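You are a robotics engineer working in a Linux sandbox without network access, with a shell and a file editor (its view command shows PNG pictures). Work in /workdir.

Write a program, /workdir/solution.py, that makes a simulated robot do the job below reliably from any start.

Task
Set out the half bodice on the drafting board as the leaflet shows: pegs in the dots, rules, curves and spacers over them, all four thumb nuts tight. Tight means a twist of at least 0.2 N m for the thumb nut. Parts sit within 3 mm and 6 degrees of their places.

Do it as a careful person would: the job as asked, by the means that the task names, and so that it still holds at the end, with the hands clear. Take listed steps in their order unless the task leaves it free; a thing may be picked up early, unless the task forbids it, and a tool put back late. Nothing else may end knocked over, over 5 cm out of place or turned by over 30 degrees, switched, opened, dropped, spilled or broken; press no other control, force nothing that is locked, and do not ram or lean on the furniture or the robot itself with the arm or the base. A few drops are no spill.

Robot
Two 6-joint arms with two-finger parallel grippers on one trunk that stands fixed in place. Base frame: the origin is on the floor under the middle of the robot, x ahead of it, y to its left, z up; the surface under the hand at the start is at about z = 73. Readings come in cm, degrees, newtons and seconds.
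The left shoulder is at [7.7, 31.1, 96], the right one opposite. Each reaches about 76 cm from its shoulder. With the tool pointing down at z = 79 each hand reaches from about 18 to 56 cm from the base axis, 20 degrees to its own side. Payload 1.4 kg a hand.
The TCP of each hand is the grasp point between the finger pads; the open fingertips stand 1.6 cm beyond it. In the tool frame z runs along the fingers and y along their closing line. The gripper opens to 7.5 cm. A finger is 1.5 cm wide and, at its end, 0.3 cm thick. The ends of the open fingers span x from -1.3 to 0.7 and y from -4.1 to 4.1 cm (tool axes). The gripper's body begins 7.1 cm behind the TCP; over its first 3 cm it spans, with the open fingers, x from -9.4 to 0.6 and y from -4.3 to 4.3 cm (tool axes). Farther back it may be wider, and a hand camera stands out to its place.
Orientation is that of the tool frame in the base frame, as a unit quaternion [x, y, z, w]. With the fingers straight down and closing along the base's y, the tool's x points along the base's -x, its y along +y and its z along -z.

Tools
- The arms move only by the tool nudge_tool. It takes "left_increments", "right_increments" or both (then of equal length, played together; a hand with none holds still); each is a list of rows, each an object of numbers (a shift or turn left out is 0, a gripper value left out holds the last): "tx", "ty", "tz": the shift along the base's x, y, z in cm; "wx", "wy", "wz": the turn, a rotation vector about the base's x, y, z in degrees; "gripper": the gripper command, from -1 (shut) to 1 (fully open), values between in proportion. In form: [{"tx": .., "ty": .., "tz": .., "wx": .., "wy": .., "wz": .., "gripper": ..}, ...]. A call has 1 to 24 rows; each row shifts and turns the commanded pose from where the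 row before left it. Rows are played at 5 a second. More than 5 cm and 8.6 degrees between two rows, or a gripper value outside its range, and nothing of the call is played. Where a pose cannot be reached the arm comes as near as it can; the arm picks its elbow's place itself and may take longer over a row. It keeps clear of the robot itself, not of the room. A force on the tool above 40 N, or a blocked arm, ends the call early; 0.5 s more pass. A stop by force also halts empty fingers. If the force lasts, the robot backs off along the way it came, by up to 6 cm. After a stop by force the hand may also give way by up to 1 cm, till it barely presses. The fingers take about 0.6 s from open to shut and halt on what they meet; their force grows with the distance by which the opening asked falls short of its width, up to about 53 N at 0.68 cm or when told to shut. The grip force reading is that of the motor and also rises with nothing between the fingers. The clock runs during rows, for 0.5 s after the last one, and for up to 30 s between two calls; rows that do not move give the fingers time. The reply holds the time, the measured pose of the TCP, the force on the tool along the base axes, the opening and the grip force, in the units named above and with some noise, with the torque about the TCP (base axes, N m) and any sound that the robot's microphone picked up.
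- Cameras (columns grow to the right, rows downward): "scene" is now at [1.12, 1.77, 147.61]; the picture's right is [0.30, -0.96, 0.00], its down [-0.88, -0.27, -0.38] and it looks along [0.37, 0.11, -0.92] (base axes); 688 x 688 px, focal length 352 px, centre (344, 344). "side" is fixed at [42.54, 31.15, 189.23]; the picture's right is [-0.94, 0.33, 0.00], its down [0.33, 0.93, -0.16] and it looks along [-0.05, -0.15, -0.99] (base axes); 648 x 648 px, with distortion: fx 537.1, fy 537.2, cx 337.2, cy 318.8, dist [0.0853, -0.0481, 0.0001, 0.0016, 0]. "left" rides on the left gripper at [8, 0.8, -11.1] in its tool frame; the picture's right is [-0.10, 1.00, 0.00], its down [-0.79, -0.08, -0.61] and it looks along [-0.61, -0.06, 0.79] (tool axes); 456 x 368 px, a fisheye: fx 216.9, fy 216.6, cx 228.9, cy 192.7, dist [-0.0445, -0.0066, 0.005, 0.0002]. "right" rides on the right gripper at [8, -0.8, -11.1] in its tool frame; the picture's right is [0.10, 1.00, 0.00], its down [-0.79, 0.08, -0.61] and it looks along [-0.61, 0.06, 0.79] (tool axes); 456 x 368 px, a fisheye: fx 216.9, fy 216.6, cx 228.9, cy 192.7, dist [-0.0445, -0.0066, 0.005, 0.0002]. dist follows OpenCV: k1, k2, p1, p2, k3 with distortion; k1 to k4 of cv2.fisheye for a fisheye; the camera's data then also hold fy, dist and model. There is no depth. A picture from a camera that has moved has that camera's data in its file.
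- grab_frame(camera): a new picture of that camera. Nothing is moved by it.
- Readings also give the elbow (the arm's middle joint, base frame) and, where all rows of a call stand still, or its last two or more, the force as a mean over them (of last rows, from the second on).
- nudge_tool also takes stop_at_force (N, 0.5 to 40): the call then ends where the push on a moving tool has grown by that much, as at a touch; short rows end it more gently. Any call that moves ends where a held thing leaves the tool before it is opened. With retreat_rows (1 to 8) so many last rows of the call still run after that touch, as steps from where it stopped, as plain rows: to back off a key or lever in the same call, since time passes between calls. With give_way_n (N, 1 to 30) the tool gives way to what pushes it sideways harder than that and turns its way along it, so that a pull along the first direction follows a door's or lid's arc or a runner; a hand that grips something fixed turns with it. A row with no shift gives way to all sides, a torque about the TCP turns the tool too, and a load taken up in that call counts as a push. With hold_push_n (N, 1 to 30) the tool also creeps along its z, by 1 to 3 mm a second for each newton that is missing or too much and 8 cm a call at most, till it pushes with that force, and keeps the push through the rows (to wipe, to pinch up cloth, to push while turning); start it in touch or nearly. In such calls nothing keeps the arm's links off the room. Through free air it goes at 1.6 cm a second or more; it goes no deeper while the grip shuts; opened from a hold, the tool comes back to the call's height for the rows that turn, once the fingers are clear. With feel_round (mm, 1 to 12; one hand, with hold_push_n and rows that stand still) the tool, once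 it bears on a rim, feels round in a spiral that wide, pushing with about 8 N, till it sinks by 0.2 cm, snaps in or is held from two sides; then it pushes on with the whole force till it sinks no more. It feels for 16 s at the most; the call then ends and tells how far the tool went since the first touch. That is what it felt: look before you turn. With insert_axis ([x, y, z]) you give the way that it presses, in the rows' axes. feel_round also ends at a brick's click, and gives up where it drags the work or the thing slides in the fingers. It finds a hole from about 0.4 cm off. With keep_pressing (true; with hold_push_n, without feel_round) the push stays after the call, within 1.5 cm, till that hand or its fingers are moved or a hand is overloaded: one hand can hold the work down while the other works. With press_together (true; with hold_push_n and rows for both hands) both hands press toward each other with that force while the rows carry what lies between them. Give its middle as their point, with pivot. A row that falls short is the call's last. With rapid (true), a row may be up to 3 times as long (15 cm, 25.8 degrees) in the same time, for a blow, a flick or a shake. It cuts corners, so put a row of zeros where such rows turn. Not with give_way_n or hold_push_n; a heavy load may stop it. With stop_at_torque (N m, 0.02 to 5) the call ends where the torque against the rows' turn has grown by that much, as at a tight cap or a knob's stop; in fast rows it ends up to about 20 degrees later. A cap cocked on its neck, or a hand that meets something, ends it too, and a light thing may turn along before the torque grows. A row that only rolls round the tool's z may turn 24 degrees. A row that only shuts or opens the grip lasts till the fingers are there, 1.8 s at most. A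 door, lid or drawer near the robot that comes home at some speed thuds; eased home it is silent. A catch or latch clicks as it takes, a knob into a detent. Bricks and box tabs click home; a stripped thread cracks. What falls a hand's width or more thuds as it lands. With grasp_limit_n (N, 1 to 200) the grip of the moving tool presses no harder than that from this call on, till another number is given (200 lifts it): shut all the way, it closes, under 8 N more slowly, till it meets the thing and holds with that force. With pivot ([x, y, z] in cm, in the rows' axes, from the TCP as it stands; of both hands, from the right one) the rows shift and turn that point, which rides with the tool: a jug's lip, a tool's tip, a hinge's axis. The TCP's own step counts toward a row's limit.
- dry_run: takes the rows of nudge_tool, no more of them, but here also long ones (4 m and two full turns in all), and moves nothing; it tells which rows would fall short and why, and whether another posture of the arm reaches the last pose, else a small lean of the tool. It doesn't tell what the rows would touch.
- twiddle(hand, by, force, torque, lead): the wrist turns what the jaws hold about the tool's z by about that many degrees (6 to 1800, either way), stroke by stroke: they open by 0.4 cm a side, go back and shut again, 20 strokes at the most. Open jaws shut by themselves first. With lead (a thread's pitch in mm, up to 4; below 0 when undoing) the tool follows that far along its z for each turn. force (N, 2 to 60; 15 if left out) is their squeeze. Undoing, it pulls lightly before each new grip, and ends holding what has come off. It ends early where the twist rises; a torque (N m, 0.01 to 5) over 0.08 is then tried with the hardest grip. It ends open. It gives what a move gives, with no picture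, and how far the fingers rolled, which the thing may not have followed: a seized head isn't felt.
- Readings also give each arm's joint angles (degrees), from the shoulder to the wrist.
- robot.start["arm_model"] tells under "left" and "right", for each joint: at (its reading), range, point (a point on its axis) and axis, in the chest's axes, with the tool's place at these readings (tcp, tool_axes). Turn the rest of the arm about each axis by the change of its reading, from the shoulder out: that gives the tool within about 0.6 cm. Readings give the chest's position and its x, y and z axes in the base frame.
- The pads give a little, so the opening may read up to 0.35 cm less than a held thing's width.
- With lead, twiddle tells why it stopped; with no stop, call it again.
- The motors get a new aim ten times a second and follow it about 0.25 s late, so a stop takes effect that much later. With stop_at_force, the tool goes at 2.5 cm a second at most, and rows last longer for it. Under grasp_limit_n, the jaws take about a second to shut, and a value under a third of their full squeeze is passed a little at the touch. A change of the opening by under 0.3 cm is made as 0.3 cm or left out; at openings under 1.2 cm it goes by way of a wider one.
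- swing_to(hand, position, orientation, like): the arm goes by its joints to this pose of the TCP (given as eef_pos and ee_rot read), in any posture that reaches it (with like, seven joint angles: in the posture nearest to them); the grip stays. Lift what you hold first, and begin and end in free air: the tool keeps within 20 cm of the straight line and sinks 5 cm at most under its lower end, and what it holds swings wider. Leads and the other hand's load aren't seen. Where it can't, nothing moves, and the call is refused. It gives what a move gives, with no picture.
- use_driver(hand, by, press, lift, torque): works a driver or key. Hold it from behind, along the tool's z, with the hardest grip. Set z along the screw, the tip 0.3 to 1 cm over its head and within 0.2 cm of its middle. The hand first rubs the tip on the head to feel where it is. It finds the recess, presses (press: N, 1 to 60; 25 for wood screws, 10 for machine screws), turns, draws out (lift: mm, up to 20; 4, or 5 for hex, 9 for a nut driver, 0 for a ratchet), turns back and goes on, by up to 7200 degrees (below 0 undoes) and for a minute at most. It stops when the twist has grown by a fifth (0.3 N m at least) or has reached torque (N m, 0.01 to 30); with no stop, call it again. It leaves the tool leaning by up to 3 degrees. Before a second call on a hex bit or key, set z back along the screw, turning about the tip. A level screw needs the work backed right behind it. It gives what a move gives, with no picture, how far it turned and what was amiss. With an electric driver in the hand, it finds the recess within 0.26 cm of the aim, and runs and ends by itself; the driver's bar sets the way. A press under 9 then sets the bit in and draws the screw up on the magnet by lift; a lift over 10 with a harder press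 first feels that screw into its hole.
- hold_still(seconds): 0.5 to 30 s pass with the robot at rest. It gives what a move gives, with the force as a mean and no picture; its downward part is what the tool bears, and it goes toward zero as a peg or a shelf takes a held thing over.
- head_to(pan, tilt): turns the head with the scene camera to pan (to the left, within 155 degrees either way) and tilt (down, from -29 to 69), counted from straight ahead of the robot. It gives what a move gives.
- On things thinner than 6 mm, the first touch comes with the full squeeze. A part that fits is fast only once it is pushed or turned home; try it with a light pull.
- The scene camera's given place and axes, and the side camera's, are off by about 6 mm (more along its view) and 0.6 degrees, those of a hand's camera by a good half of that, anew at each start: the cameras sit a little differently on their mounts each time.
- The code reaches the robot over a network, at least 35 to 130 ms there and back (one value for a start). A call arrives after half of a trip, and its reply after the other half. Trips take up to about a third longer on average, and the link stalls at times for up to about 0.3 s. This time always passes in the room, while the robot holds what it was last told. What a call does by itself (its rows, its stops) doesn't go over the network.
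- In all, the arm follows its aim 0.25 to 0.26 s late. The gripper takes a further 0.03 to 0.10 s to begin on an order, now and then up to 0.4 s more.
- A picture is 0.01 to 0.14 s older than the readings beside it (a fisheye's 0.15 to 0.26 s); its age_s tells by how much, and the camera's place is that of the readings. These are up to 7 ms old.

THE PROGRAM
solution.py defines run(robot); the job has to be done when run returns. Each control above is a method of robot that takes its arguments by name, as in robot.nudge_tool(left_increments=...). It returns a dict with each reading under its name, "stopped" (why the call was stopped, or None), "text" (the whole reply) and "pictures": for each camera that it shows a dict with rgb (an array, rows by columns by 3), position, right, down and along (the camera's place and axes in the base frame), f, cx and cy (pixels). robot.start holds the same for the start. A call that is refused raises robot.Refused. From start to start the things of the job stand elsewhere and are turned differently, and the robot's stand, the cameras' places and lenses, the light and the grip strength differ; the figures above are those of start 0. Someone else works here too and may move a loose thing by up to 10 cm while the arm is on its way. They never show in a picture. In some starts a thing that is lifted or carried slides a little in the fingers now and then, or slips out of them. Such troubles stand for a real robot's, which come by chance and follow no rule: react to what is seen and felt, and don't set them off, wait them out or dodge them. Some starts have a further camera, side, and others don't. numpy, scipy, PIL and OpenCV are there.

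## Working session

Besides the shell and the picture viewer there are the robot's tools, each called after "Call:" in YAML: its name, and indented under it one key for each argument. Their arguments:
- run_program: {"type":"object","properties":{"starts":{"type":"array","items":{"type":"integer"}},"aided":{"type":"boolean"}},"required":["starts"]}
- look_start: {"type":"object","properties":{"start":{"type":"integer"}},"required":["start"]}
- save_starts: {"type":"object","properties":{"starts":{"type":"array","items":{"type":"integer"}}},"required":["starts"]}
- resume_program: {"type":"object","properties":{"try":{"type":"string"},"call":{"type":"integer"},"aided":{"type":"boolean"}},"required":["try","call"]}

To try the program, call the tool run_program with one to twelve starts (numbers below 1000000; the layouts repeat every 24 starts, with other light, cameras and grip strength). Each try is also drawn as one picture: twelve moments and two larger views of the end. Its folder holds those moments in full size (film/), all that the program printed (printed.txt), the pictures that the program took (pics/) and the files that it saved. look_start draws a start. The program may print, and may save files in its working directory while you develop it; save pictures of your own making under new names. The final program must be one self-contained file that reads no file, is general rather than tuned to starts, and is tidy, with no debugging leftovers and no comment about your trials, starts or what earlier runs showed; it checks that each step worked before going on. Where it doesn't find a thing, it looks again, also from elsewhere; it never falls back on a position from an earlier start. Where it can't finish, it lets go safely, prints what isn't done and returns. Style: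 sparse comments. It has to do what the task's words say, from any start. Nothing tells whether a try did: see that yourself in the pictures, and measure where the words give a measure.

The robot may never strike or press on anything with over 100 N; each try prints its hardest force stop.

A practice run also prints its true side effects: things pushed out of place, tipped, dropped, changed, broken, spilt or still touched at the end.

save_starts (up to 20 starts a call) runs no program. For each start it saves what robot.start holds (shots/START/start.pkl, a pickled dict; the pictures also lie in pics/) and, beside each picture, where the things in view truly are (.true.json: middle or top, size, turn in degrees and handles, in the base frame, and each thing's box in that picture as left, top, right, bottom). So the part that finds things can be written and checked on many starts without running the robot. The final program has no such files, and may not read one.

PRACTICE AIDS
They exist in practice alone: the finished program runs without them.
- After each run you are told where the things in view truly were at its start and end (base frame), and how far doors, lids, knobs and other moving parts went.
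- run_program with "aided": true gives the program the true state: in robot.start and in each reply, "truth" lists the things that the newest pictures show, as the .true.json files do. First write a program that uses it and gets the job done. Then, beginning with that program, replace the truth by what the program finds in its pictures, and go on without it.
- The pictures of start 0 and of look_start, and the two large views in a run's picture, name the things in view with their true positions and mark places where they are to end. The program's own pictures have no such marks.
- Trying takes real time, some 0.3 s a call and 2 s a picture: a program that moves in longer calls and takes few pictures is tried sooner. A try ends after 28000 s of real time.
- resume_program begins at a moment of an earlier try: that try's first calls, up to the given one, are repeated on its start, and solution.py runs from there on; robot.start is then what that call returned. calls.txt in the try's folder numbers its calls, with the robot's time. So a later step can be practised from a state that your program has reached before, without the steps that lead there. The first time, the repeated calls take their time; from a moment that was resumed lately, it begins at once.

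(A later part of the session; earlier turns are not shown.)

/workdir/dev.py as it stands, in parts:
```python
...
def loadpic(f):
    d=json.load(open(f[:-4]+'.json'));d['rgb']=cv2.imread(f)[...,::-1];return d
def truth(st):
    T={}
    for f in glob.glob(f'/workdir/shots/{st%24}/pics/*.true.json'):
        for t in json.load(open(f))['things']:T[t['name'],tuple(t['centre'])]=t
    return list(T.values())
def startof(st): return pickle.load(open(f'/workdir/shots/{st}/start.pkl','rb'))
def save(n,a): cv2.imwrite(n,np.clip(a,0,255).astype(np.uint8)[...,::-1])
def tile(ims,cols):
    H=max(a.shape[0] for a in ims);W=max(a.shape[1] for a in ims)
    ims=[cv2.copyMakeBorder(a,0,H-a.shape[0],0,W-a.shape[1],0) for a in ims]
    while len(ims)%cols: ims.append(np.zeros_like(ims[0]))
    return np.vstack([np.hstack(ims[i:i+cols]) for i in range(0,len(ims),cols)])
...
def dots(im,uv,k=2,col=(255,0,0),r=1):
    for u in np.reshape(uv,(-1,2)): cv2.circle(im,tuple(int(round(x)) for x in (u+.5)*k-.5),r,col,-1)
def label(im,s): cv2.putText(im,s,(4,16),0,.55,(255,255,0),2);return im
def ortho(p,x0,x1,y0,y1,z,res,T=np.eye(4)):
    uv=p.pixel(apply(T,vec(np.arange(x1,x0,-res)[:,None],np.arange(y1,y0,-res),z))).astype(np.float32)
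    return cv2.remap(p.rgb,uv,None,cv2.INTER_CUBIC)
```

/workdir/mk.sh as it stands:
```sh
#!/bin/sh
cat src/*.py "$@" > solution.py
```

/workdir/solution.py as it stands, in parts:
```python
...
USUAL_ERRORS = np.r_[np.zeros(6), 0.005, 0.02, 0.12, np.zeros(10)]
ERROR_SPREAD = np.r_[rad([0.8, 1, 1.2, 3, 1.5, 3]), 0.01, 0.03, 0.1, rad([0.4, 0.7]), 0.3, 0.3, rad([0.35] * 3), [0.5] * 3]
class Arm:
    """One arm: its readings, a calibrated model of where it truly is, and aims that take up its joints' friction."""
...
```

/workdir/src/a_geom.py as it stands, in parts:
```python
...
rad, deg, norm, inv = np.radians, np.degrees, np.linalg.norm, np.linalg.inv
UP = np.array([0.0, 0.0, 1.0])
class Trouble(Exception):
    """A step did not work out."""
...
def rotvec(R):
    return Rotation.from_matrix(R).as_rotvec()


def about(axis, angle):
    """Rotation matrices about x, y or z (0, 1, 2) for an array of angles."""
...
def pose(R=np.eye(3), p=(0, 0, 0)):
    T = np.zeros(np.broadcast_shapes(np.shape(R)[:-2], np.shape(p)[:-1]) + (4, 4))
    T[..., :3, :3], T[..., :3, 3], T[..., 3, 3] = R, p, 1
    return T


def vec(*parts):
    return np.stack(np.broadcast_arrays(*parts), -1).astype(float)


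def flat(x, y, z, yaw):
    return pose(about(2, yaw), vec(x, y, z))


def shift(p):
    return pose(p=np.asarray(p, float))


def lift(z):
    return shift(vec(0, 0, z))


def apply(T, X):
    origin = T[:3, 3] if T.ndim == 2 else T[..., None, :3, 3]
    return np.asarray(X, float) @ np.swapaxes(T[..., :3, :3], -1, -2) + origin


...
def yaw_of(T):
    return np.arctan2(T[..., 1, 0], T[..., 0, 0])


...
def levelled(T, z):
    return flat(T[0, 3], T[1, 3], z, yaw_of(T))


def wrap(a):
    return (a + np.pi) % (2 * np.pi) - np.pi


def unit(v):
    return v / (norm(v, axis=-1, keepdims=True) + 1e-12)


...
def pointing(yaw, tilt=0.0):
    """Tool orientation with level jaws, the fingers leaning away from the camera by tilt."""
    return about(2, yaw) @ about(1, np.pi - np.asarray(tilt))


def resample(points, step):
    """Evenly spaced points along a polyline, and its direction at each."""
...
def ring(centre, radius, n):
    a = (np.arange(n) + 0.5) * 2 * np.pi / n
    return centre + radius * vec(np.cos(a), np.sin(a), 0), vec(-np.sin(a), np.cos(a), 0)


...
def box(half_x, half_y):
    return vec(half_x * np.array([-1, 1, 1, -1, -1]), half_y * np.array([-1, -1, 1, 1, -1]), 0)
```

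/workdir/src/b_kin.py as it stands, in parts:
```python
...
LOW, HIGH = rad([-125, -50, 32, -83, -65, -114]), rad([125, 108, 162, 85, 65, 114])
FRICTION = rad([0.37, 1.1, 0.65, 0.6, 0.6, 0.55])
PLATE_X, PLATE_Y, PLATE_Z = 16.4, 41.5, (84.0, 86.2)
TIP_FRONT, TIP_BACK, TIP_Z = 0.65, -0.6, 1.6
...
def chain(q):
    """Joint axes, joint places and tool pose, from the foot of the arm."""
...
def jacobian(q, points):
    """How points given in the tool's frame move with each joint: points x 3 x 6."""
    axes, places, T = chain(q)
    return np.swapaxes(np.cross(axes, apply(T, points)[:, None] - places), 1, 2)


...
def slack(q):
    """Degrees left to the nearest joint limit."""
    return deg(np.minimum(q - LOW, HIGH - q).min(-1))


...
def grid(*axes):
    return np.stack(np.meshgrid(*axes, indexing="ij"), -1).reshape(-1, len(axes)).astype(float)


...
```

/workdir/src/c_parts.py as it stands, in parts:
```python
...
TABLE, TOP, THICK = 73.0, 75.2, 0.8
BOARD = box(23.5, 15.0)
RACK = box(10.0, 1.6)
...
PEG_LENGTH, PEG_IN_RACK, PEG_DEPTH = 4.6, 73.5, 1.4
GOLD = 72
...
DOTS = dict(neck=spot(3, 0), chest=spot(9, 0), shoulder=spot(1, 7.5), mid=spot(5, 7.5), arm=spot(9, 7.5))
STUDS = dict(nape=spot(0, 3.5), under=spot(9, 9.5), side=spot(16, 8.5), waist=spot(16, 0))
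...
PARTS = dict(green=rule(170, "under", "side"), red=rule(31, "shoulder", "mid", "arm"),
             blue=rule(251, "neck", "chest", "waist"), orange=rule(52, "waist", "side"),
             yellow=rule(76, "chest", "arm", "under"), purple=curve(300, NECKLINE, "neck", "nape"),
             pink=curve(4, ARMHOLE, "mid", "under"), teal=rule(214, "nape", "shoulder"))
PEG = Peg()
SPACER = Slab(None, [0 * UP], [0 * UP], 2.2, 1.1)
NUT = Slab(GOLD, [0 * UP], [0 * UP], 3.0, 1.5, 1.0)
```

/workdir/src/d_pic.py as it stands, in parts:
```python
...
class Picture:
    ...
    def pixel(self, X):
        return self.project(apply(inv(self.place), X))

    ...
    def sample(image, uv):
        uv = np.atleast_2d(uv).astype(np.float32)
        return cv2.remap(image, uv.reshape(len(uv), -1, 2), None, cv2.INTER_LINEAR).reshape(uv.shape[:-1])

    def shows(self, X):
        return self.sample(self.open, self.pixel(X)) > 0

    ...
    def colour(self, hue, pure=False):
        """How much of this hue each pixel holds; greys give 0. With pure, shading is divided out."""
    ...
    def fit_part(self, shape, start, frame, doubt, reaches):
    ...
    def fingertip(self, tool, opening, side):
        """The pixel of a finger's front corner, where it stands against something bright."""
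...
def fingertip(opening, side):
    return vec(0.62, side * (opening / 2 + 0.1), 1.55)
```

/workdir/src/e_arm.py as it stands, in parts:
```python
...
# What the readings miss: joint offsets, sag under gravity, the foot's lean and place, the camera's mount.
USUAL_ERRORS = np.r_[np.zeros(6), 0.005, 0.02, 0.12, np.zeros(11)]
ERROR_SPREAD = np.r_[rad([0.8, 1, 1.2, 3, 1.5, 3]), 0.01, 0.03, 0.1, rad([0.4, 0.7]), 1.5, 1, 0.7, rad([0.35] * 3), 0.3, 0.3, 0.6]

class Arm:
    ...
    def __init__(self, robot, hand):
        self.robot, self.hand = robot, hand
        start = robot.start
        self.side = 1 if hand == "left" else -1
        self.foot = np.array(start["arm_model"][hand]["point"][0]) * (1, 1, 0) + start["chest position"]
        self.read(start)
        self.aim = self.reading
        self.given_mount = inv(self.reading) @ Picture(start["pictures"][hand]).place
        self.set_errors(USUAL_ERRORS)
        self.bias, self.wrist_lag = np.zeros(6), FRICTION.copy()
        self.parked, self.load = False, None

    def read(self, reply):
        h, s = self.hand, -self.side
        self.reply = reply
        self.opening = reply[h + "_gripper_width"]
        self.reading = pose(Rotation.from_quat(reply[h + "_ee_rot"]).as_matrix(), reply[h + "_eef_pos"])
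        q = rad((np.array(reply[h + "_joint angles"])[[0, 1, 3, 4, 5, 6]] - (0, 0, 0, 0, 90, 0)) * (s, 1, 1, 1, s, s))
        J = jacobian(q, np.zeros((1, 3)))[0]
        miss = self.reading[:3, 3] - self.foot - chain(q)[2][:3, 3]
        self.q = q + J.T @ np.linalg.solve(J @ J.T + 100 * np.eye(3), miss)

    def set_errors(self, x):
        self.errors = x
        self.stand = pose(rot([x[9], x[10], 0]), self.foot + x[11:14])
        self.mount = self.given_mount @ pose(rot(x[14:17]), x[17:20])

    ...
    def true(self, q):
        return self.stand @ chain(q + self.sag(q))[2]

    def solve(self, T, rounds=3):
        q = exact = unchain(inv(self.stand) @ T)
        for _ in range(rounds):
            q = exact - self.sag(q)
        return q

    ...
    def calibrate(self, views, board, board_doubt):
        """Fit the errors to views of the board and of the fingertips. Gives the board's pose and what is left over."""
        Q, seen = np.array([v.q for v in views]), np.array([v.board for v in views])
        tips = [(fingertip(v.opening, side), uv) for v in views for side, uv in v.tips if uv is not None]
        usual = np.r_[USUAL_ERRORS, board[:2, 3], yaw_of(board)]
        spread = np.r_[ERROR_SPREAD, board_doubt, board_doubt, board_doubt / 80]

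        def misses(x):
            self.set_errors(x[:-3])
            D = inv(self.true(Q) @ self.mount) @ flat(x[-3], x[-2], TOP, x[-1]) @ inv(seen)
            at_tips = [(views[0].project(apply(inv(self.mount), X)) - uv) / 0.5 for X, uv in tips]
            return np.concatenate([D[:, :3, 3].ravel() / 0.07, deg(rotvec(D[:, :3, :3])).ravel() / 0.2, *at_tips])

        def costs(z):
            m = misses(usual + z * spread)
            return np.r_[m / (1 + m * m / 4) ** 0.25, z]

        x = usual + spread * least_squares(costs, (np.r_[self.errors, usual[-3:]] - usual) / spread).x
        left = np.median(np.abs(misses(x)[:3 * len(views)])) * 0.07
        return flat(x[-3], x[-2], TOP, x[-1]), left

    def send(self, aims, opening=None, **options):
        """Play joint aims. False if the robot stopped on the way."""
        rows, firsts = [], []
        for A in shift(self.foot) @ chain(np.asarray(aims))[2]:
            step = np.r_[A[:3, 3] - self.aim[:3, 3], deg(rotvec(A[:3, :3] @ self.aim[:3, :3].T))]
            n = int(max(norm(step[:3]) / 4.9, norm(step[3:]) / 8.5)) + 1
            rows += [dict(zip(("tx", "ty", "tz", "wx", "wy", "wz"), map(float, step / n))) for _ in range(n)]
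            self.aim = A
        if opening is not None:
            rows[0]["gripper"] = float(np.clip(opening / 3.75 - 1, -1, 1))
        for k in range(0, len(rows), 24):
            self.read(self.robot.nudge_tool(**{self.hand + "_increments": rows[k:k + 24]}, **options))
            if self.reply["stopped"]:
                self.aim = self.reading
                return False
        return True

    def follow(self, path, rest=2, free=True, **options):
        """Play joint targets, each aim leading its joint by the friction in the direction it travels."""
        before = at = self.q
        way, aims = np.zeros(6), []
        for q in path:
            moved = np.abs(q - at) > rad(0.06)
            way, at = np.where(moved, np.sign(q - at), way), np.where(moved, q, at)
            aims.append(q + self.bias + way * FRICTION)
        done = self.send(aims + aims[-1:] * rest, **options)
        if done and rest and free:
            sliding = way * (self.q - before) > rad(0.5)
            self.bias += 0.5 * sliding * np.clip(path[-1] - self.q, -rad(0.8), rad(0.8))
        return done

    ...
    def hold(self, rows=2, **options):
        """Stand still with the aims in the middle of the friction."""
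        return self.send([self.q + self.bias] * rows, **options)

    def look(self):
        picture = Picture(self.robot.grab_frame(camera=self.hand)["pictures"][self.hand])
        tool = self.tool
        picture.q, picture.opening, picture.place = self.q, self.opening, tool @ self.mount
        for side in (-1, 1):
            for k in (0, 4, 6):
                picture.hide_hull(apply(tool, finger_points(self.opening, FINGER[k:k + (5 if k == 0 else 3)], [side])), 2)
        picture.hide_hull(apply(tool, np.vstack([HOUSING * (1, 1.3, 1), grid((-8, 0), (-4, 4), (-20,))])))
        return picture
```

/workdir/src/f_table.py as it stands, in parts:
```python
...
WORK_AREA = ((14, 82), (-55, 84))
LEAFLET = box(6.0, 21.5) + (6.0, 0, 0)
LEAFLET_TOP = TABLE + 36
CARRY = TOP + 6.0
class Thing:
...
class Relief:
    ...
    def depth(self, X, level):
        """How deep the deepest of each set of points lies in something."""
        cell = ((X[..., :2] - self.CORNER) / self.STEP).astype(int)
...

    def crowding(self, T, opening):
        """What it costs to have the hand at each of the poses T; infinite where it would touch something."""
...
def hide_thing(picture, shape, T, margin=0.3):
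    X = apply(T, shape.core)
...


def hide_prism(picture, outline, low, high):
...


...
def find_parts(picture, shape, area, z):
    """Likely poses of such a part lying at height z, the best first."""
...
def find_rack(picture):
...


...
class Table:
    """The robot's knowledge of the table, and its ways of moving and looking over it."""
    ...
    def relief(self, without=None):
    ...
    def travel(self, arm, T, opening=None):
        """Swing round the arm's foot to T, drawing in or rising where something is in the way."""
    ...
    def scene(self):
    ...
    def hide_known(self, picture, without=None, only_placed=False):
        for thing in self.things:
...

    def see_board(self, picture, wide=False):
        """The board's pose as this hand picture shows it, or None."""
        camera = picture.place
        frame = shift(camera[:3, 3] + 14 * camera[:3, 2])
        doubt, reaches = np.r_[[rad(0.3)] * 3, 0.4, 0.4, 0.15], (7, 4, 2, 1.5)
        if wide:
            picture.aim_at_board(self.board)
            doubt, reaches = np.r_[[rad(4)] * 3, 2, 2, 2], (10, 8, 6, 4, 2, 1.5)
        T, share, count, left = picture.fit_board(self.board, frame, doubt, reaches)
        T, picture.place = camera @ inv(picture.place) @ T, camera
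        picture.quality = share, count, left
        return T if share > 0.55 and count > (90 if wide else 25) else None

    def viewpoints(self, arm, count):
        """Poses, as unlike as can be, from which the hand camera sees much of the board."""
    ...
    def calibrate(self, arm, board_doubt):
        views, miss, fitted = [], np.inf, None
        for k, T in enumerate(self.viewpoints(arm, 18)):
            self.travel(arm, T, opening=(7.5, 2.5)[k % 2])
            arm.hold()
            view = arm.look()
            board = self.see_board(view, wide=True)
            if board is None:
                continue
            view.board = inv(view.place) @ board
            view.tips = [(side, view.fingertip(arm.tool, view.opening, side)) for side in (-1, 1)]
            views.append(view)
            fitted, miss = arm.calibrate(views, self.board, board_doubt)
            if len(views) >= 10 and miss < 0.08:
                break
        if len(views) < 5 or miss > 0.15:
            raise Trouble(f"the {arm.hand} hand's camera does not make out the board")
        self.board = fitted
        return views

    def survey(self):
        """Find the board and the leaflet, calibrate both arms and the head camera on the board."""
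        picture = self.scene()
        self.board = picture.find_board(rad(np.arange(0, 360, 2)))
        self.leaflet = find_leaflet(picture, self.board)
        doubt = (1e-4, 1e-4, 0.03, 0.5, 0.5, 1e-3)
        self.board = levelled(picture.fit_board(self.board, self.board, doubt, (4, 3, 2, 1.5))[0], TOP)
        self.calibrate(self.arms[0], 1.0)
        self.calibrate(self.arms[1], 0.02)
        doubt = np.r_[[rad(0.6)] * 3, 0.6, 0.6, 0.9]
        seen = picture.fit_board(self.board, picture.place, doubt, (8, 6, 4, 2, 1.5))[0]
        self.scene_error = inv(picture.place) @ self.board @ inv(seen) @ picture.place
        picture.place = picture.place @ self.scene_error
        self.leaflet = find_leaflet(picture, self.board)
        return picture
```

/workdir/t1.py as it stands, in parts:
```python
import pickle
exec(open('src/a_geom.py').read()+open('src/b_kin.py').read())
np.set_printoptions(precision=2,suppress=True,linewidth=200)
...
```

```bash
cd /workdir; cat > an19.py <<'EOF'
from dev import *
R=pickle.load(open('v/cal.pkl','rb'))
for (st,h),(Q,M,ok,x,x0) in R.items():
    start,log,srv=pickle.load(open(f'runs/006_start{st}/log.pkl','rb'))
    W=np.array([[s[4][0] for s in srv if s[0]==h and np.allclose(s[2],q)][0] for q in Q])
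    a=Arm(types.SimpleNamespace(start=start),h);B=flat(x0[17],x0[18],TOP,x0[19])
    def err(z,k):
        a.set_errors(USUAL_ERRORS+z[:20]*ERROR_SPREAD)
        q=Q[ok]-k[0]*rad(z[20:26])*W[ok]+k[1]*rad(z[26:32])*(Q[ok]-Q[ok].mean(0))
        D=inv(a.true(q)@a.mount)@B@inv(M[ok]);return np.c_[D[:,:3,3]*10,deg(rotvec(D[:,:3,:3]))]
    for k in((1,0),(1,1)):
        z=least_squares(lambda z:np.r_[(err(z,k)/np.r_[[.5]*3,[.1]*3]).ravel(),z],np.zeros(32)).x
        print(st,h,err(z,k).std(0),'backlash',z[20:26],'scale',z[26:])
EOF
python3 an19.py
```

```text
2 left [0.54 0.38 0.27 0.07 0.07 0.07] backlash [ 0.18  0.14 -0.    0.05  0.1   0.11] scale [0. 0. 0. 0. 0. 0.]
2 left [0.44 0.34 0.22 0.06 0.07 0.07] backlash [ 0.18  0.13 -0.03  0.01  0.1   0.08] scale [ 0.02  0.05 -0.51 -0.71  0.04 -0.04]
2 right [0.51 0.33 0.34 0.07 0.05 0.07] backlash [0.18 0.06 0.04 0.05 0.08 0.08] scale [0. 0. 0. 0. 0. 0.]
2 right [0.46 0.32 0.33 0.05 0.06 0.06] backlash [0.17 0.05 0.02 0.04 0.05 0.04] scale [-0.08 -0.31 -0.23 -0.2  -0.55 -0.06]
3 left [0.47 0.48 0.29 0.1  0.11 0.06] backlash [0.18 0.09 0.03 0.08 0.1  0.1 ] scale [0. 0. 0. 0. 0. 0.]
3 left [0.44 0.47 0.3  0.1  0.1  0.06] backlash [0.18 0.09 0.03 0.07 0.1  0.05] scale [ 0.02  0.26  0.   -0.15 -0.14 -0.08]
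3 right [0.34 0.34 0.29 0.07 0.08 0.06] backlash [0.17 0.07 0.04 0.09 0.1  0.06] scale [0. 0. 0. 0. 0. 0.]
3 right [0.33 0.33 0.28 0.06 0.08 0.06] backlash [0.17 0.07 0.05 0.09 0.08 0.04] scale [-0.06 -0.11  0.11  0.1  -0.24 -0.03]
4 left [0.26 0.28 0.19 0.07 0.08 0.07] backlash [0.18 0.07 0.02 0.05 0.09 0.09] scale [0. 0. 0. 0. 0. 0.]
4 left [0.23 0.26 0.2  0.07 0.06 0.07] backlash [0.18 0.07 0.02 0.07 0.08 0.05] scale [-0.02  0.1  -0.02  0.26 -0.15 -0.06]
4 right [0.5  0.47 0.36 0.07 0.08 0.07] backlash [0.17 0.06 0.06 0.11 0.09 0.08] scale [0. 0. 0. 0. 0. 0.]
4 right [0.47 0.46 0.35 0.06 0.08 0.07] backlash [0.16 0.06 0.06 0.11 0.07 0.06] scale [-0.12  0.04  0.19  0.36 -0.32 -0.05]
```

```bash
cd /workdir; python3 - <<'EOF'
s=open('src/b_kin.py').read()
s=s.replace("FRICTION = rad([0.37, 1.1, 0.65, 0.6, 0.6, 0.55])","BACKLASH = rad([0.175, 0.08, 0.03, 0.07, 0.09, 0.09])\nFRICTION = rad([0.37, 1.1, 0.65, 0.6, 0.6, 0.55]) + BACKLASH")
open('src/b_kin.py','w').write(s)
s=open('src/e_arm.py').read()
s=s.replace("        self.read(start)\n","        self.q = np.zeros(6)\n        self.read(start)\n")
s=s.replace("        self.q = q + J.T @ np.linalg.solve(J @ J.T + 100 * np.eye(3), miss)\n","        q += J.T @ np.linalg.solve(J @ J.T + 100 * np.eye(3), miss)\n        self.q = np.clip(self.q, q - BACKLASH, q + BACKLASH)\n")
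s=s.replace("            aims.append(q + self.bias + way * FRICTION)\n","            aims.append(q + self.bias + way * FRICTION)\n            self.q = np.clip(self.q, q - rad(0.7), q + rad(0.7))\n")
s=s.replace("            self.read(self.robot.nudge_tool(","            reply = (self.robot.nudge_tool(").replace("""            if self.reply["stopped"]:
                self.aim = self.reading
                return False
        return True
""","""            if reply["stopped"]:
                break
        self.read(reply)
        if reply["stopped"]:
            self.aim = self.reading
        return not reply["stopped"]
""").replace("""reply = (self.robot.nudge_tool(**{self.hand + "_increments": rows[k:k + 24]}, **options))""","""reply = self.robot.nudge_tool(**{self.hand + "_increments": rows[k:k + 24]}, **options)""").replace("rows, firsts = [], []","rows = []")
s=s.replace("""            return np.r_[m / (1 + m * m / 4) ** 0.25, z]
""","""            drift = (self.true(Q) - chain(Q)[2])[:, :3, 3].mean(0) - self.foot
            return np.r_[np.sign(m) * 2 * np.sqrt(np.log1p(m * m / 4)), z, drift / 0.5]
""").replace("D[:, :3, 3].ravel() / 0.07, deg(rotvec(D[:, :3, :3])).ravel() / 0.2","D[:, :3, 3].ravel() / 0.05, deg(rotvec(D[:, :3, :3])).ravel() / 0.1")
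s=s.replace("""        left = np.median(np.abs(misses(x)[:3 * len(views)])) * 0.07
        return flat(x[-3], x[-2], TOP, x[-1]), left
""","""        agree = norm(misses(x)[:3 * len(views)].reshape(-1, 3), axis=1) < 4
        return flat(x[-3], x[-2], TOP, x[-1]), agree.sum()
""").replace("Gives the board's pose and what is left over.","Gives the board's pose and how many views agree.")
s=s.replace("0.005, 0.02, 0.12, np.zeros(11)]","0.006, 0.018, 0.14, np.zeros(11)]").replace("0.01, 0.03, 0.1, rad([0.4","0.004, 0.012, 0.07, rad([0.4")
s=s.replace("""    def look(self):""",'''    def trim(self, T, points, within):
        """Put points of the tool's frame right over their places at T, by the wrist alone.

        A joint sticks under a small step, so each one backs off and comes in again, learning its lag.
        """
        for _ in range(5):
            miss = (apply(T, points) - apply(self.tool, points))[:, :2]
            if norm(miss, axis=1).max() < within:
                return True
            J = jacobian(self.q, points)[:, :2, 3:].reshape(-1, 3)
            step = np.linalg.solve(J.T @ J + np.diag([2, 2, 2 if len(points) > 1 else 500]), J.T @ miss.ravel())
            if np.abs(step).max() > rad(1.6):
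                return False
            moving = np.r_[0, 0, 0, np.abs(J * step).max(0) > 0.4 * within]
            goal = self.q + moving * np.r_[0, 0, 0, step]
            back, home = -rad(0.9) - FRICTION, self.wrist_lag
            leads = [back, back, home - rad(0.9), home - rad(0.55), home - rad(0.25), home, home, home]
            self.q = self.q - moving * rad(2)
            self.send([goal + self.bias + moving * lead for lead in leads])
            self.wrist_lag = home + 0.7 * moving * np.clip(goal - self.q, -rad(0.5), rad(0.5))
        return norm((apply(T, points) - apply(self.tool, points))[:, :2], axis=1).max() < 2 * within

    def dip(self, depth, point, **options):
        """Sink a point of the tool's frame straight down by shoulder and wrist alone; the elbow stays stuck."""
        J = jacobian(self.q, [point])[0][:, [1, 3]]
        step = np.zeros(6)
        step[[1, 3]] = np.linalg.lstsq(J, -depth * UP, rcond=None)[0]
        return self.follow(self.q + np.outer(np.r_[np.linspace(0.15, 1, 3 + int(2 * depth))], step), free=False, **options)

    def look(self):''')
open('src/e_arm.py','w').write(s)
s=open('src/f_table.py').read()
a=s.index("        views, miss, fitted");b=s.index("    def survey")
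s=s[:a]+'''        views, agree = [], 0
        for k, T in enumerate(self.viewpoints(arm, 18)):
            self.travel(arm, T, opening=(7.5, 2.5)[k % 2])
            arm.hold()
            view = arm.look()
            seen = self.see_board(view, wide=True)
            if seen is None:
                continue
            view.board = inv(view.place) @ seen
            view.tips = [(side, view.fingertip(arm.tool, view.opening, side)) for side in (-1, 1)]
            views.append(view)
            board, agree = arm.calibrate(views, self.board, board_doubt)
            if agree >= 10:
                break
        if agree < 6:
            raise Trouble(f"the {arm.hand} hand's camera does not make out the board")
        self.board = board
        return views

'''+s[b:]
s=s.replace("return T if share > 0.55 and count > (90 if wide else 25) else None","return T if share > 0.6 and count > (90 if wide else 25) else None")
open('src/f_table.py','w').write(s)
EOF
cat > src/g_plan.py <<'EOF'
# ---------------------------------------------------------------- choosing grips

TILTS = rad([-20, -10, 0, 10, 20, 28, 35, 42, 48])
PEG_GRIP = 2.7


def hand_over(tilt):
    """The tool's pose with the fingertips on the ground and the pads around the origin."""
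    R = pointing(0, tilt)
    middle = R @ (np.interp(deg(tilt), (-22, 0, 45), (TIP_BACK, 0, TIP_FRONT)), 0, TIP_Z)
    lowest = min((R @ (x, 0, TIP_Z))[2] for x in (TIP_FRONT, TIP_BACK))
    return pose(R, (-middle[0], 0, -lowest))


def grips(shape):
    """Tool poses in the part's frame, and what each costs."""
    hands = np.array([hand_over(tilt) for tilt in TILTS])
    costs = (deg(TILTS) / 22) ** 2 + 1.0 * (TILTS < 0)
    if shape.round:
        return lift(PEG_GRIP if shape is PEG else 0) @ hands, costs
    off_centre = norm(shape.spine, axis=1)
    bend = np.abs(np.gradient(np.unwrap(shape.headings))) / 0.5
    by_hole = norm(shape.spine[:, None] - shape.holes, axis=2).min(1)
    k = np.flatnonzero((off_centre < 7) & (bend < 0.25) & (by_hole > 0.9))[::2]
    ways = [0] if shape.reversible else [0, np.pi]
    spots = np.concatenate([flat(*shape.spine[k].T, shape.headings[k] + way) for way in ways])
    spot_costs = np.tile((off_centre[k] / 3) ** 2 + 5 * bend[k] + 0.5 * (by_hole[k] < 2), len(ways))
    return (spots[:, None] @ hands).reshape(-1, 4, 4), (spot_costs[:, None] + costs).ravel()


def turns(shape):
    """The turns that leave the part looking the same."""
    return flat(0, 0, 0, rad(np.arange(0, 360, 10 if shape.round else 180 if shape.reversible else 360)))


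def gape(shape):
    return shape.width + (1.6 if shape is PEG else 1.0)


def pose_costs(arm, relief, T, opening):
    """What it costs to come straight down to each of the poses T."""
    shape, T = T.shape[:-2], T.reshape(-1, 4, 4)
    costs = np.full(len(T), np.inf)
    k = np.flatnonzero(slack(arm.solve(T, 0)) > -8)
    if len(k):
        q = arm.solve(T[k], 2)
        high = lift(np.maximum(CARRY + 1.6 - T[k, 2, 3], 2)) @ T[k]
        room = np.minimum(slack(q), slack(arm.solve(high, 2)))
        k, q, room = k[room > 0], q[room > 0], room[room > 0]
    if len(k):
        straight = np.maximum(48 - deg(q[:, 2]), 0) / 12
        costs[k] = relief.crowding(T[k], opening) + 3 / (1 + room / 3) + straight + 0.3 * q[:, 5] ** 2 + 2 * q[:, 4] ** 2
    return costs.reshape(shape)


def grip_costs(arm, relief, shape, places, G, opening):
    """For each place of the part and each grip: the cost, and the part's pose turned to suit."""
    turned = places[..., None, :, :] @ turns(shape)
    costs = pose_costs(arm, relief, turned[..., None, :, :] @ G, opening)
    return costs.min(-2), np.take_along_axis(turned, costs.argmin(-2)[..., None, None], -3)


class Leg:
    """One pick and put: the arm, the tool's pose in the part's frame, the part's pose at both ends."""

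    def __init__(self, cost, arm, grip, start, end, final):
        self.cost, self.arm, self.grip, self.start, self.end, self.final = cost, arm, grip, start, end, final


def resting_places(board, relief, shape):
    """Bare spots of the board where a part can be laid down for a new grip."""
    yaws = [0] if shape.round else rad(np.arange(0, 180 if shape.reversible else 360, 22.5))
    x, y, yaw = grid(np.arange(-15, 20, 2.5), np.arange(-6, 10, 2.5), yaws).T
    places = board @ flat(x, y, 0, yaw)
    return places[relief.depth(apply(places, np.vstack([shape.outline[::2], shape.holes])), 3) < 0.1]


def plan(arms, relief, board, thing, goal, upright=False):
    """The first leg of the cheapest way to bring a thing to goal, directly or by way of the board."""
    shape = thing.shape
    G, own = grips(shape)
    tilted = 6.0 * upright * (G[:, 2, 2] > -0.999)
    picks = {arm: grip_costs(arm, relief, shape, thing.pose, G, gape(shape)) for arm in arms}
    puts = {arm: grip_costs(arm, relief, shape, goal, G, shape.width + 0.7) for arm in arms}
    legs = []
    for arm in arms:
        costs = own + tilted + picks[arm][0] + puts[arm][0]
        k = costs.argmin()
        legs.append(Leg(costs[k], arm, G[k], picks[arm][1][k], puts[arm][1][k], True))
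    if shape is not PEG and min(leg.cost for leg in legs) > 8:
        places = resting_places(board, relief, shape)
        onward = np.full(len(places), 60.0)
        for arm in arms:
            costs = own + tilted + puts[arm][0]
            k = promising(costs, G)
            if len(k) and len(places):
                onward = np.minimum(onward, (costs[k] + grip_costs(arm, relief, shape, places, G[k], gape(shape))[0]).min(1))
        keep = np.argsort(onward + 0.1 * norm(places[:, :3, 3] - board[:3, 3], axis=1))[:200]
        for arm in arms:
            costs = own + picks[arm][0]
            k = promising(costs, G)
            if len(k) and len(keep):
                there, ends = grip_costs(arm, relief, shape, places[keep], G[k], gape(shape))
                total = 5 + costs[k] + there + onward[keep, None]
                i, j = np.unravel_index(total.argmin(), total.shape)
                legs.append(Leg(total[i, j], arm, G[k[j]], picks[arm][1][k[j]], ends[i, j], False))
    best = min(legs, key=lambda leg: leg.cost)
    return best if np.isfinite(best.cost) else None


def promising(costs, G):
    """The cheapest few grips, no two of them much alike."""
    chosen = []
    for k in np.argsort(costs)[:np.isfinite(costs).sum()]:
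        if len(chosen) < 8 and all(norm(G[k, :3, 3] - G[j, :3, 3]) / 2 + norm(G[k, :3, :3] - G[j, :3, :3]) * 2.5 > 1 for j in chosen):
            chosen.append(k)
    return np.array(chosen, int)


EOF
cat > exp7.py <<'EOF'
import pickle,time
def run(robot):
    t=Table(robot);t.scene()
EOF
./mk.sh exp7.py; python3 -c "from dev import *"
```

```text
(no output)
```

```bash
cd /workdir; cat > src/h_hands.py <<'EOF'
# ---------------------------------------------------------------- finding, taking and putting

def find_pegs(picture, centre, radius):
    """Likely poses of upright pegs round centre, the best first."""
    side = unit(np.cross(UP, picture.place[:3, 3] - centre))
    shaft = np.outer(np.linspace(1.9, 4.3, 7), UP)
    ends = np.outer((0.2, 0.7, 5.0, 5.4), UP)
    X = np.vstack([shaft - 0.15 * side, shaft + 0.15 * side, shaft - 0.75 * side, shaft + 0.75 * side, ends])
    weights = np.r_[[1 / 14] * 14, [-1 / 18] * 18]
    steps = np.arange(-radius, radius, 0.15)
    places = centre + vec(steps[:, None], steps, 0)
    gold = np.minimum(picture.colour(GOLD, True) / 0.2, 1) * picture.open
    score = (picture.sample(gold, picture.pixel(places[:, :, None] + X)) @ weights).astype(np.float32)
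    score = cv2.GaussianBlur(score, (0, 0), 1)
    peaks = np.argwhere((score == cv2.dilate(score, np.ones((17, 17)))) & (score > 0.35))
    return [shift(places[i, j]) for i, j in sorted(map(tuple, peaks), key=lambda p: -score[p])]


def right_way_round(picture, shape, T):
    """Turn a rule end for end if its middle hole shows at the other place."""
    if shape.lopsided:
        spots = apply(T, np.array([1, -1])[:, None, None] * (shape.holes[1] + ring(0, 0.2, 6)[0]) + UP * THICK)
        beside = spots + 0.7 * T[:3, 1] * np.array([1, -1] * 3)[:, None]
        level = picture.sample(picture.grey, picture.pixel(spots)) / (picture.sample(picture.grey, picture.pixel(beside)) + 1)
        here, there = level.mean(1)
        if picture.shows(spots).all() and there < min(here - 0.1, 0.85):
            return T @ flat(0, 0, 0, np.pi)
    return T


class Hands(Table):
    def take_stock(self, picture):
        hide_prism(picture, apply(self.leaflet, LEAFLET), TABLE, LEAFLET_TOP)
        hide_prism(picture, apply(self.board, BOARD), TOP - 0.5, TOP)
        for name, (shape, _) in PARTS.items():
            self.things.append(Thing(name, shape))
        self.things += [Thing("peg", PEG) for _ in DOTS] + [Thing("nut", NUT) for _ in STUDS]
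        self.things += [Thing("spacer", SPACER) for _ in range(3)]
        for thing in self.things:
            if thing.shape is PEG:
                continue
            if thing.shape is NUT and self.rack is None:
                self.rack = find_rack(picture)
                if self.rack is not None:
                    hide_prism(picture, apply(self.rack, RACK * (1, 0.8, 1)), TABLE + 1, PEG_IN_RACK + PEG_LENGTH - 1.5)
            found = find_parts(picture, thing.shape, WORK_AREA, TABLE)
            if found:
                T = picture.fit_part(thing.shape, found[0], found[0], (1e-4, 1e-4, 0.03, 0.3, 0.3, 1e-3), (2, 1.5))[0]
                thing.pose = right_way_round(picture, thing.shape, T)
                hide_thing(picture, thing.shape, T, -0.3)
        if self.rack is not None:
            for k, peg in enumerate(self.loose(PEG)):
                peg.pose = shift(apply(self.rack, (4.0 * k - 8, 0, PEG_IN_RACK - TABLE)))

    def loose(self, shape):
        return [thing for thing in self.things if thing.shape is shape and not thing.placed]

    def sight(self, arm, thing, search):
        """Measure a loose thing with the hand camera. False if it is not there."""
        picture, shape, known = arm.look(), thing.shape, thing.pose
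        hide_prism(picture, apply(self.leaflet, LEAFLET), TABLE + 1, TABLE + 25)
        x, y, z = known[:3, 3]
        if not search:
            guesses = [known]
        elif shape is PEG:
            guesses = find_pegs(picture, known[:3, 3], 12)
        else:
            guesses = find_parts(picture, shape, ((x - 12, x + 12), (y - 12, y + 12)), z)[:4 if shape.round else 1]
        for guess in sorted(guesses, key=lambda T: norm(T[:3, 3] - known[:3, 3]))[:3]:
            if shape.lopsided and guess[:3, 0] @ known[:3, 0] < 0:
                guess = guess @ flat(0, 0, 0, np.pi)
            doubt = (rad(0.2), rad(0.2), 1e-4 if shape.round else 0.04, 0.4, 0.4, 0.03)
            T, share, count, left = picture.fit_part(shape, guess, guess @ lift(shape.height), doubt, (6, 4, 2, 1.5))
            note("sight", picture, thing, T, share, count, left)  #D
            if share > 0.45 and count >= 12:
                thing.pose = right_way_round(picture, shape, levelled(T, z))
                return True
        return False

    def take(self, leg, thing):
        """Grip a thing and lift it. False if it turns out to lie otherwise than the leg was planned for."""
        arm, shape = leg.arm, thing.shape
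        opening = gape(shape)
        planned = leg.start

        def grip_pose():
            turned = thing.pose @ turns(shape)
            if shape.round:
                turned = shift(thing.pose[:3, 3] - planned[:3, 3]) @ planned[None]
            return turned[np.abs(wrap(yaw_of(turned) - yaw_of(planned))).argmin()]

        self.travel(arm, lift(max(CARRY - planned[2, 3] - (PEG_GRIP if shape is PEG else 0), 3)) @ planned @ leg.grip, opening)
        arm.hold()
        if not self.sight(arm, thing, True):
            thing.pose = None
            return False
        over = (PEG_LENGTH - PEG_GRIP if shape is PEG else shape.height) + 0.7
        for attempt in range(4):
            start = grip_pose()
            if norm(start[:3, 3] - planned[:3, 3]) > 1.5 or abs(wrap(yaw_of(start) - yaw_of(planned))) > rad(10):
                self.rise(arm)
                return False
            T = lift(over) @ start @ leg.grip
            miss = norm((apply(T, PAD) - apply(arm.tool, PAD))[:, :2])
            if attempt and miss < 0.12:
                break
            if miss > 0.5 or attempt == 0:
                arm.line(T, rest=3)
            arm.trim(T, PAD, 0.08)
            if not self.sight(arm, thing, False) and not self.sight(arm, thing, True):
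                thing.pose = None
                self.rise(arm)
                return False
        T = start @ leg.grip
        arm.line(lift(0 if shape is PEG else -0.25) @ T, speed=1.0, free=False)
        high = (apply(arm.tool, PAD) - apply(T, PAD))[0]
        if high[2] > 0.45:
            self.rise(arm)
            raise Trouble(f"the fingers came down on top of the {thing.name}")
        arm.hold(5, opening=0)
        held = inv(arm.tool) @ start
        note("grip", thing.name, "off", high, (apply(arm.tool, PAD) - apply(T, PAD))[0], "width", arm.opening)  #D
        if abs(arm.opening - shape.width + 0.1) > 0.45:
            self.let_go(arm, opening)
            raise Trouble(f"the fingers did not close on the {thing.name}")
        held[1, 3] += inv(leg.grip)[1, 3] - (inv(arm.tool) @ start)[1, 3]
        arm.load = thing, held if shape is PEG else inv(leg.grip)
        if shape is PEG:
            arm.line(lift(2.2) @ arm.tool, speed=0.7, rest=0, free=False)
        self.rise(arm)
        return True

    def rise(self, arm):
        T = arm.tool
        lowest = apply(T, PAD)[0, 2] - 0.5 if arm.load is None else (T @ arm.load[1])[2, 3]
        if lowest < CARRY - 0.5:
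            arm.line(lift(CARRY - lowest) @ T, rest=0)

    def let_go(self, arm, opening):
        arm.hold(4, opening=opening)
        arm.load = None
        self.rise(arm)

    def inspect(self, arm):
        """From one picture: how the load sits in the fingers, and where the board is."""
        thing, held = arm.load
        picture, tool = arm.look(), arm.tool
        frame = pose(about(2, yaw_of(tool)), apply(tool, PAD)[0])
        doubt = (rad(0.5), rad(1.5), 1e-4 if thing.shape.round else rad(0.7), 0.3, 0.15, 0.06)
        T, share, count, left = picture.fit_part(thing.shape, tool @ held, frame, doubt, (7, 4, 2, 1.5))
        note("held", picture, thing, T, share, count, left, "moved", (inv(frame) @ T @ inv(tool @ held) @ frame)[:3, 3] * 10, deg(rotvec((inv(frame) @ T @ inv(tool @ held) @ frame)[:3, :3])))  #D
        if share > 0.4:
            arm.load = thing, inv(tool) @ T
        hide_thing(picture, thing.shape, T)
        self.hide_known(picture, thing)
        board = self.see_board(picture)
        note("board", picture, None, board, *picture.quality, "moved", None if board is None else (board[:3, 3] - self.board[:3, 3]) * 10)  #D
        return board


PAD = np.array([[0.0, 0.0, 1.2]])


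EOF
cat > devnote.py <<'EOF'
import pickle,time,traceback
np.set_printoptions(precision=2,suppress=True,linewidth=220)
NOTES=[];OUT=open('notes.txt','w');CLOCK={}
def note(tag,*a):
    a=list(a)
    if a and isinstance(a[0],Picture):
        p,thing,T=a[:3];NOTES.append((tag,p.number,p.place,p.open.copy(),thing and thing.name,T))
        a=['#%d'%p.number,thing.name if thing else '']+a[3:]
    print('c%d'%CLOCK.get('calls',0),tag,*[('%.2f'%x if isinstance(x,float) else x) for x in a],file=OUT,flush=True)
class Spy:
    def __init__(s,r): s.r=r;s.start=r.start;s.Refused=r.Refused;CLOCK['pics']=0;CLOCK['calls']=0
    def __getattr__(s,n):
        f=getattr(s.r,n)
        def g(**k):
            r=f(**k);CLOCK['calls']+=1
            if n=='grab_frame':CLOCK['pics']=CLOCK['calls']
            if r.get('stopped'):note('STOP',r['stopped'])
            for line in r.get('text','').split('\n'):
                if 'sound' in line.lower() or 'heard' in line.lower(): note('SOUND',line)
            return r
        return g
_init=Picture.__init__
def _new(s,d): _init(s,d);s.number=CLOCK.get('pics',0)
Picture.__init__=_new
def keep(job,name='state.pkl'):
    pickle.dump(dict(errors=[a.errors for a in job.arms],mount=[a.given_mount for a in job.arms],board=job.board,leaflet=job.leaflet,rack=job.rack,scene=job.scene_error,things=[(t.name,t.pose,t.placed) for t in job.things]),open(name,'wb'))
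    pickle.dump([n[:3]+(cv2.imencode('.png',n[3])[1],)+n[4:] for n in NOTES],open('notes.pkl','wb'))
EOF
cat > an20.py <<'EOF'
from dev import *
ims=[]
for run in sys.argv[1:]:
    st=int(run.split('start')[1]);o=pickle.load(open(run+'/log.pkl','rb'))
    p=Picture(loadpic(sorted(glob.glob(run+'/pics/*scene.png'))[1]));p.place=o['scene'];hide_prism(p,box(PLATE_X,PLATE_Y),*PLATE_Z)
    j=Hands(types.SimpleNamespace(start=startof(st)));j.board=o['board'];j.leaflet=o['leaflet'];t0=time.time();j.take_stock(p)
    im=ortho(p,12,80,-50,85,73.6,.15);im*=220/np.percentile(im,98)
    f=lambda X:np.c_[(85-X[:,1])/.15,(80-X[:,0])/.15]
    for t in j.things:
        if t.pose is None: print(st,'missing',t.name);continue
        dots(im,f(apply(t.pose,t.shape.outline[::2])),1,(255,255,255) if t.shape.hue else (255,0,0),0);dots(im,f(apply(t.pose,t.shape.holes)),1,(0,255,0),1)
        tr=[x for x in truth(st) if x['name'].split()[0]==t.name]
        if t.name in('blue','yellow'):print(st,t.name,round(deg(wrap(yaw_of(t.pose)-rad(tr[0]['yaw'])))),end=' ')
    dots(im,f(apply(j.leaflet,resample(LEAFLET,1)[0])),1);ims.append(label(im,str(st)));print('%.1fs'%(time.time()-t0))
save('v/a.png',tile(ims,2))
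EOF
python3 an20.py runs/009_start1 runs/010_*
```

```text
1 missing blue
1 yellow 90 2.1s
13 blue 1 13 yellow 90 2.0s
2 blue 0 2 yellow 90 2.0s
20 blue 1 20 yellow 89 2.0s
7 blue 1 7 yellow 90 7 missing nut
2.1s
```

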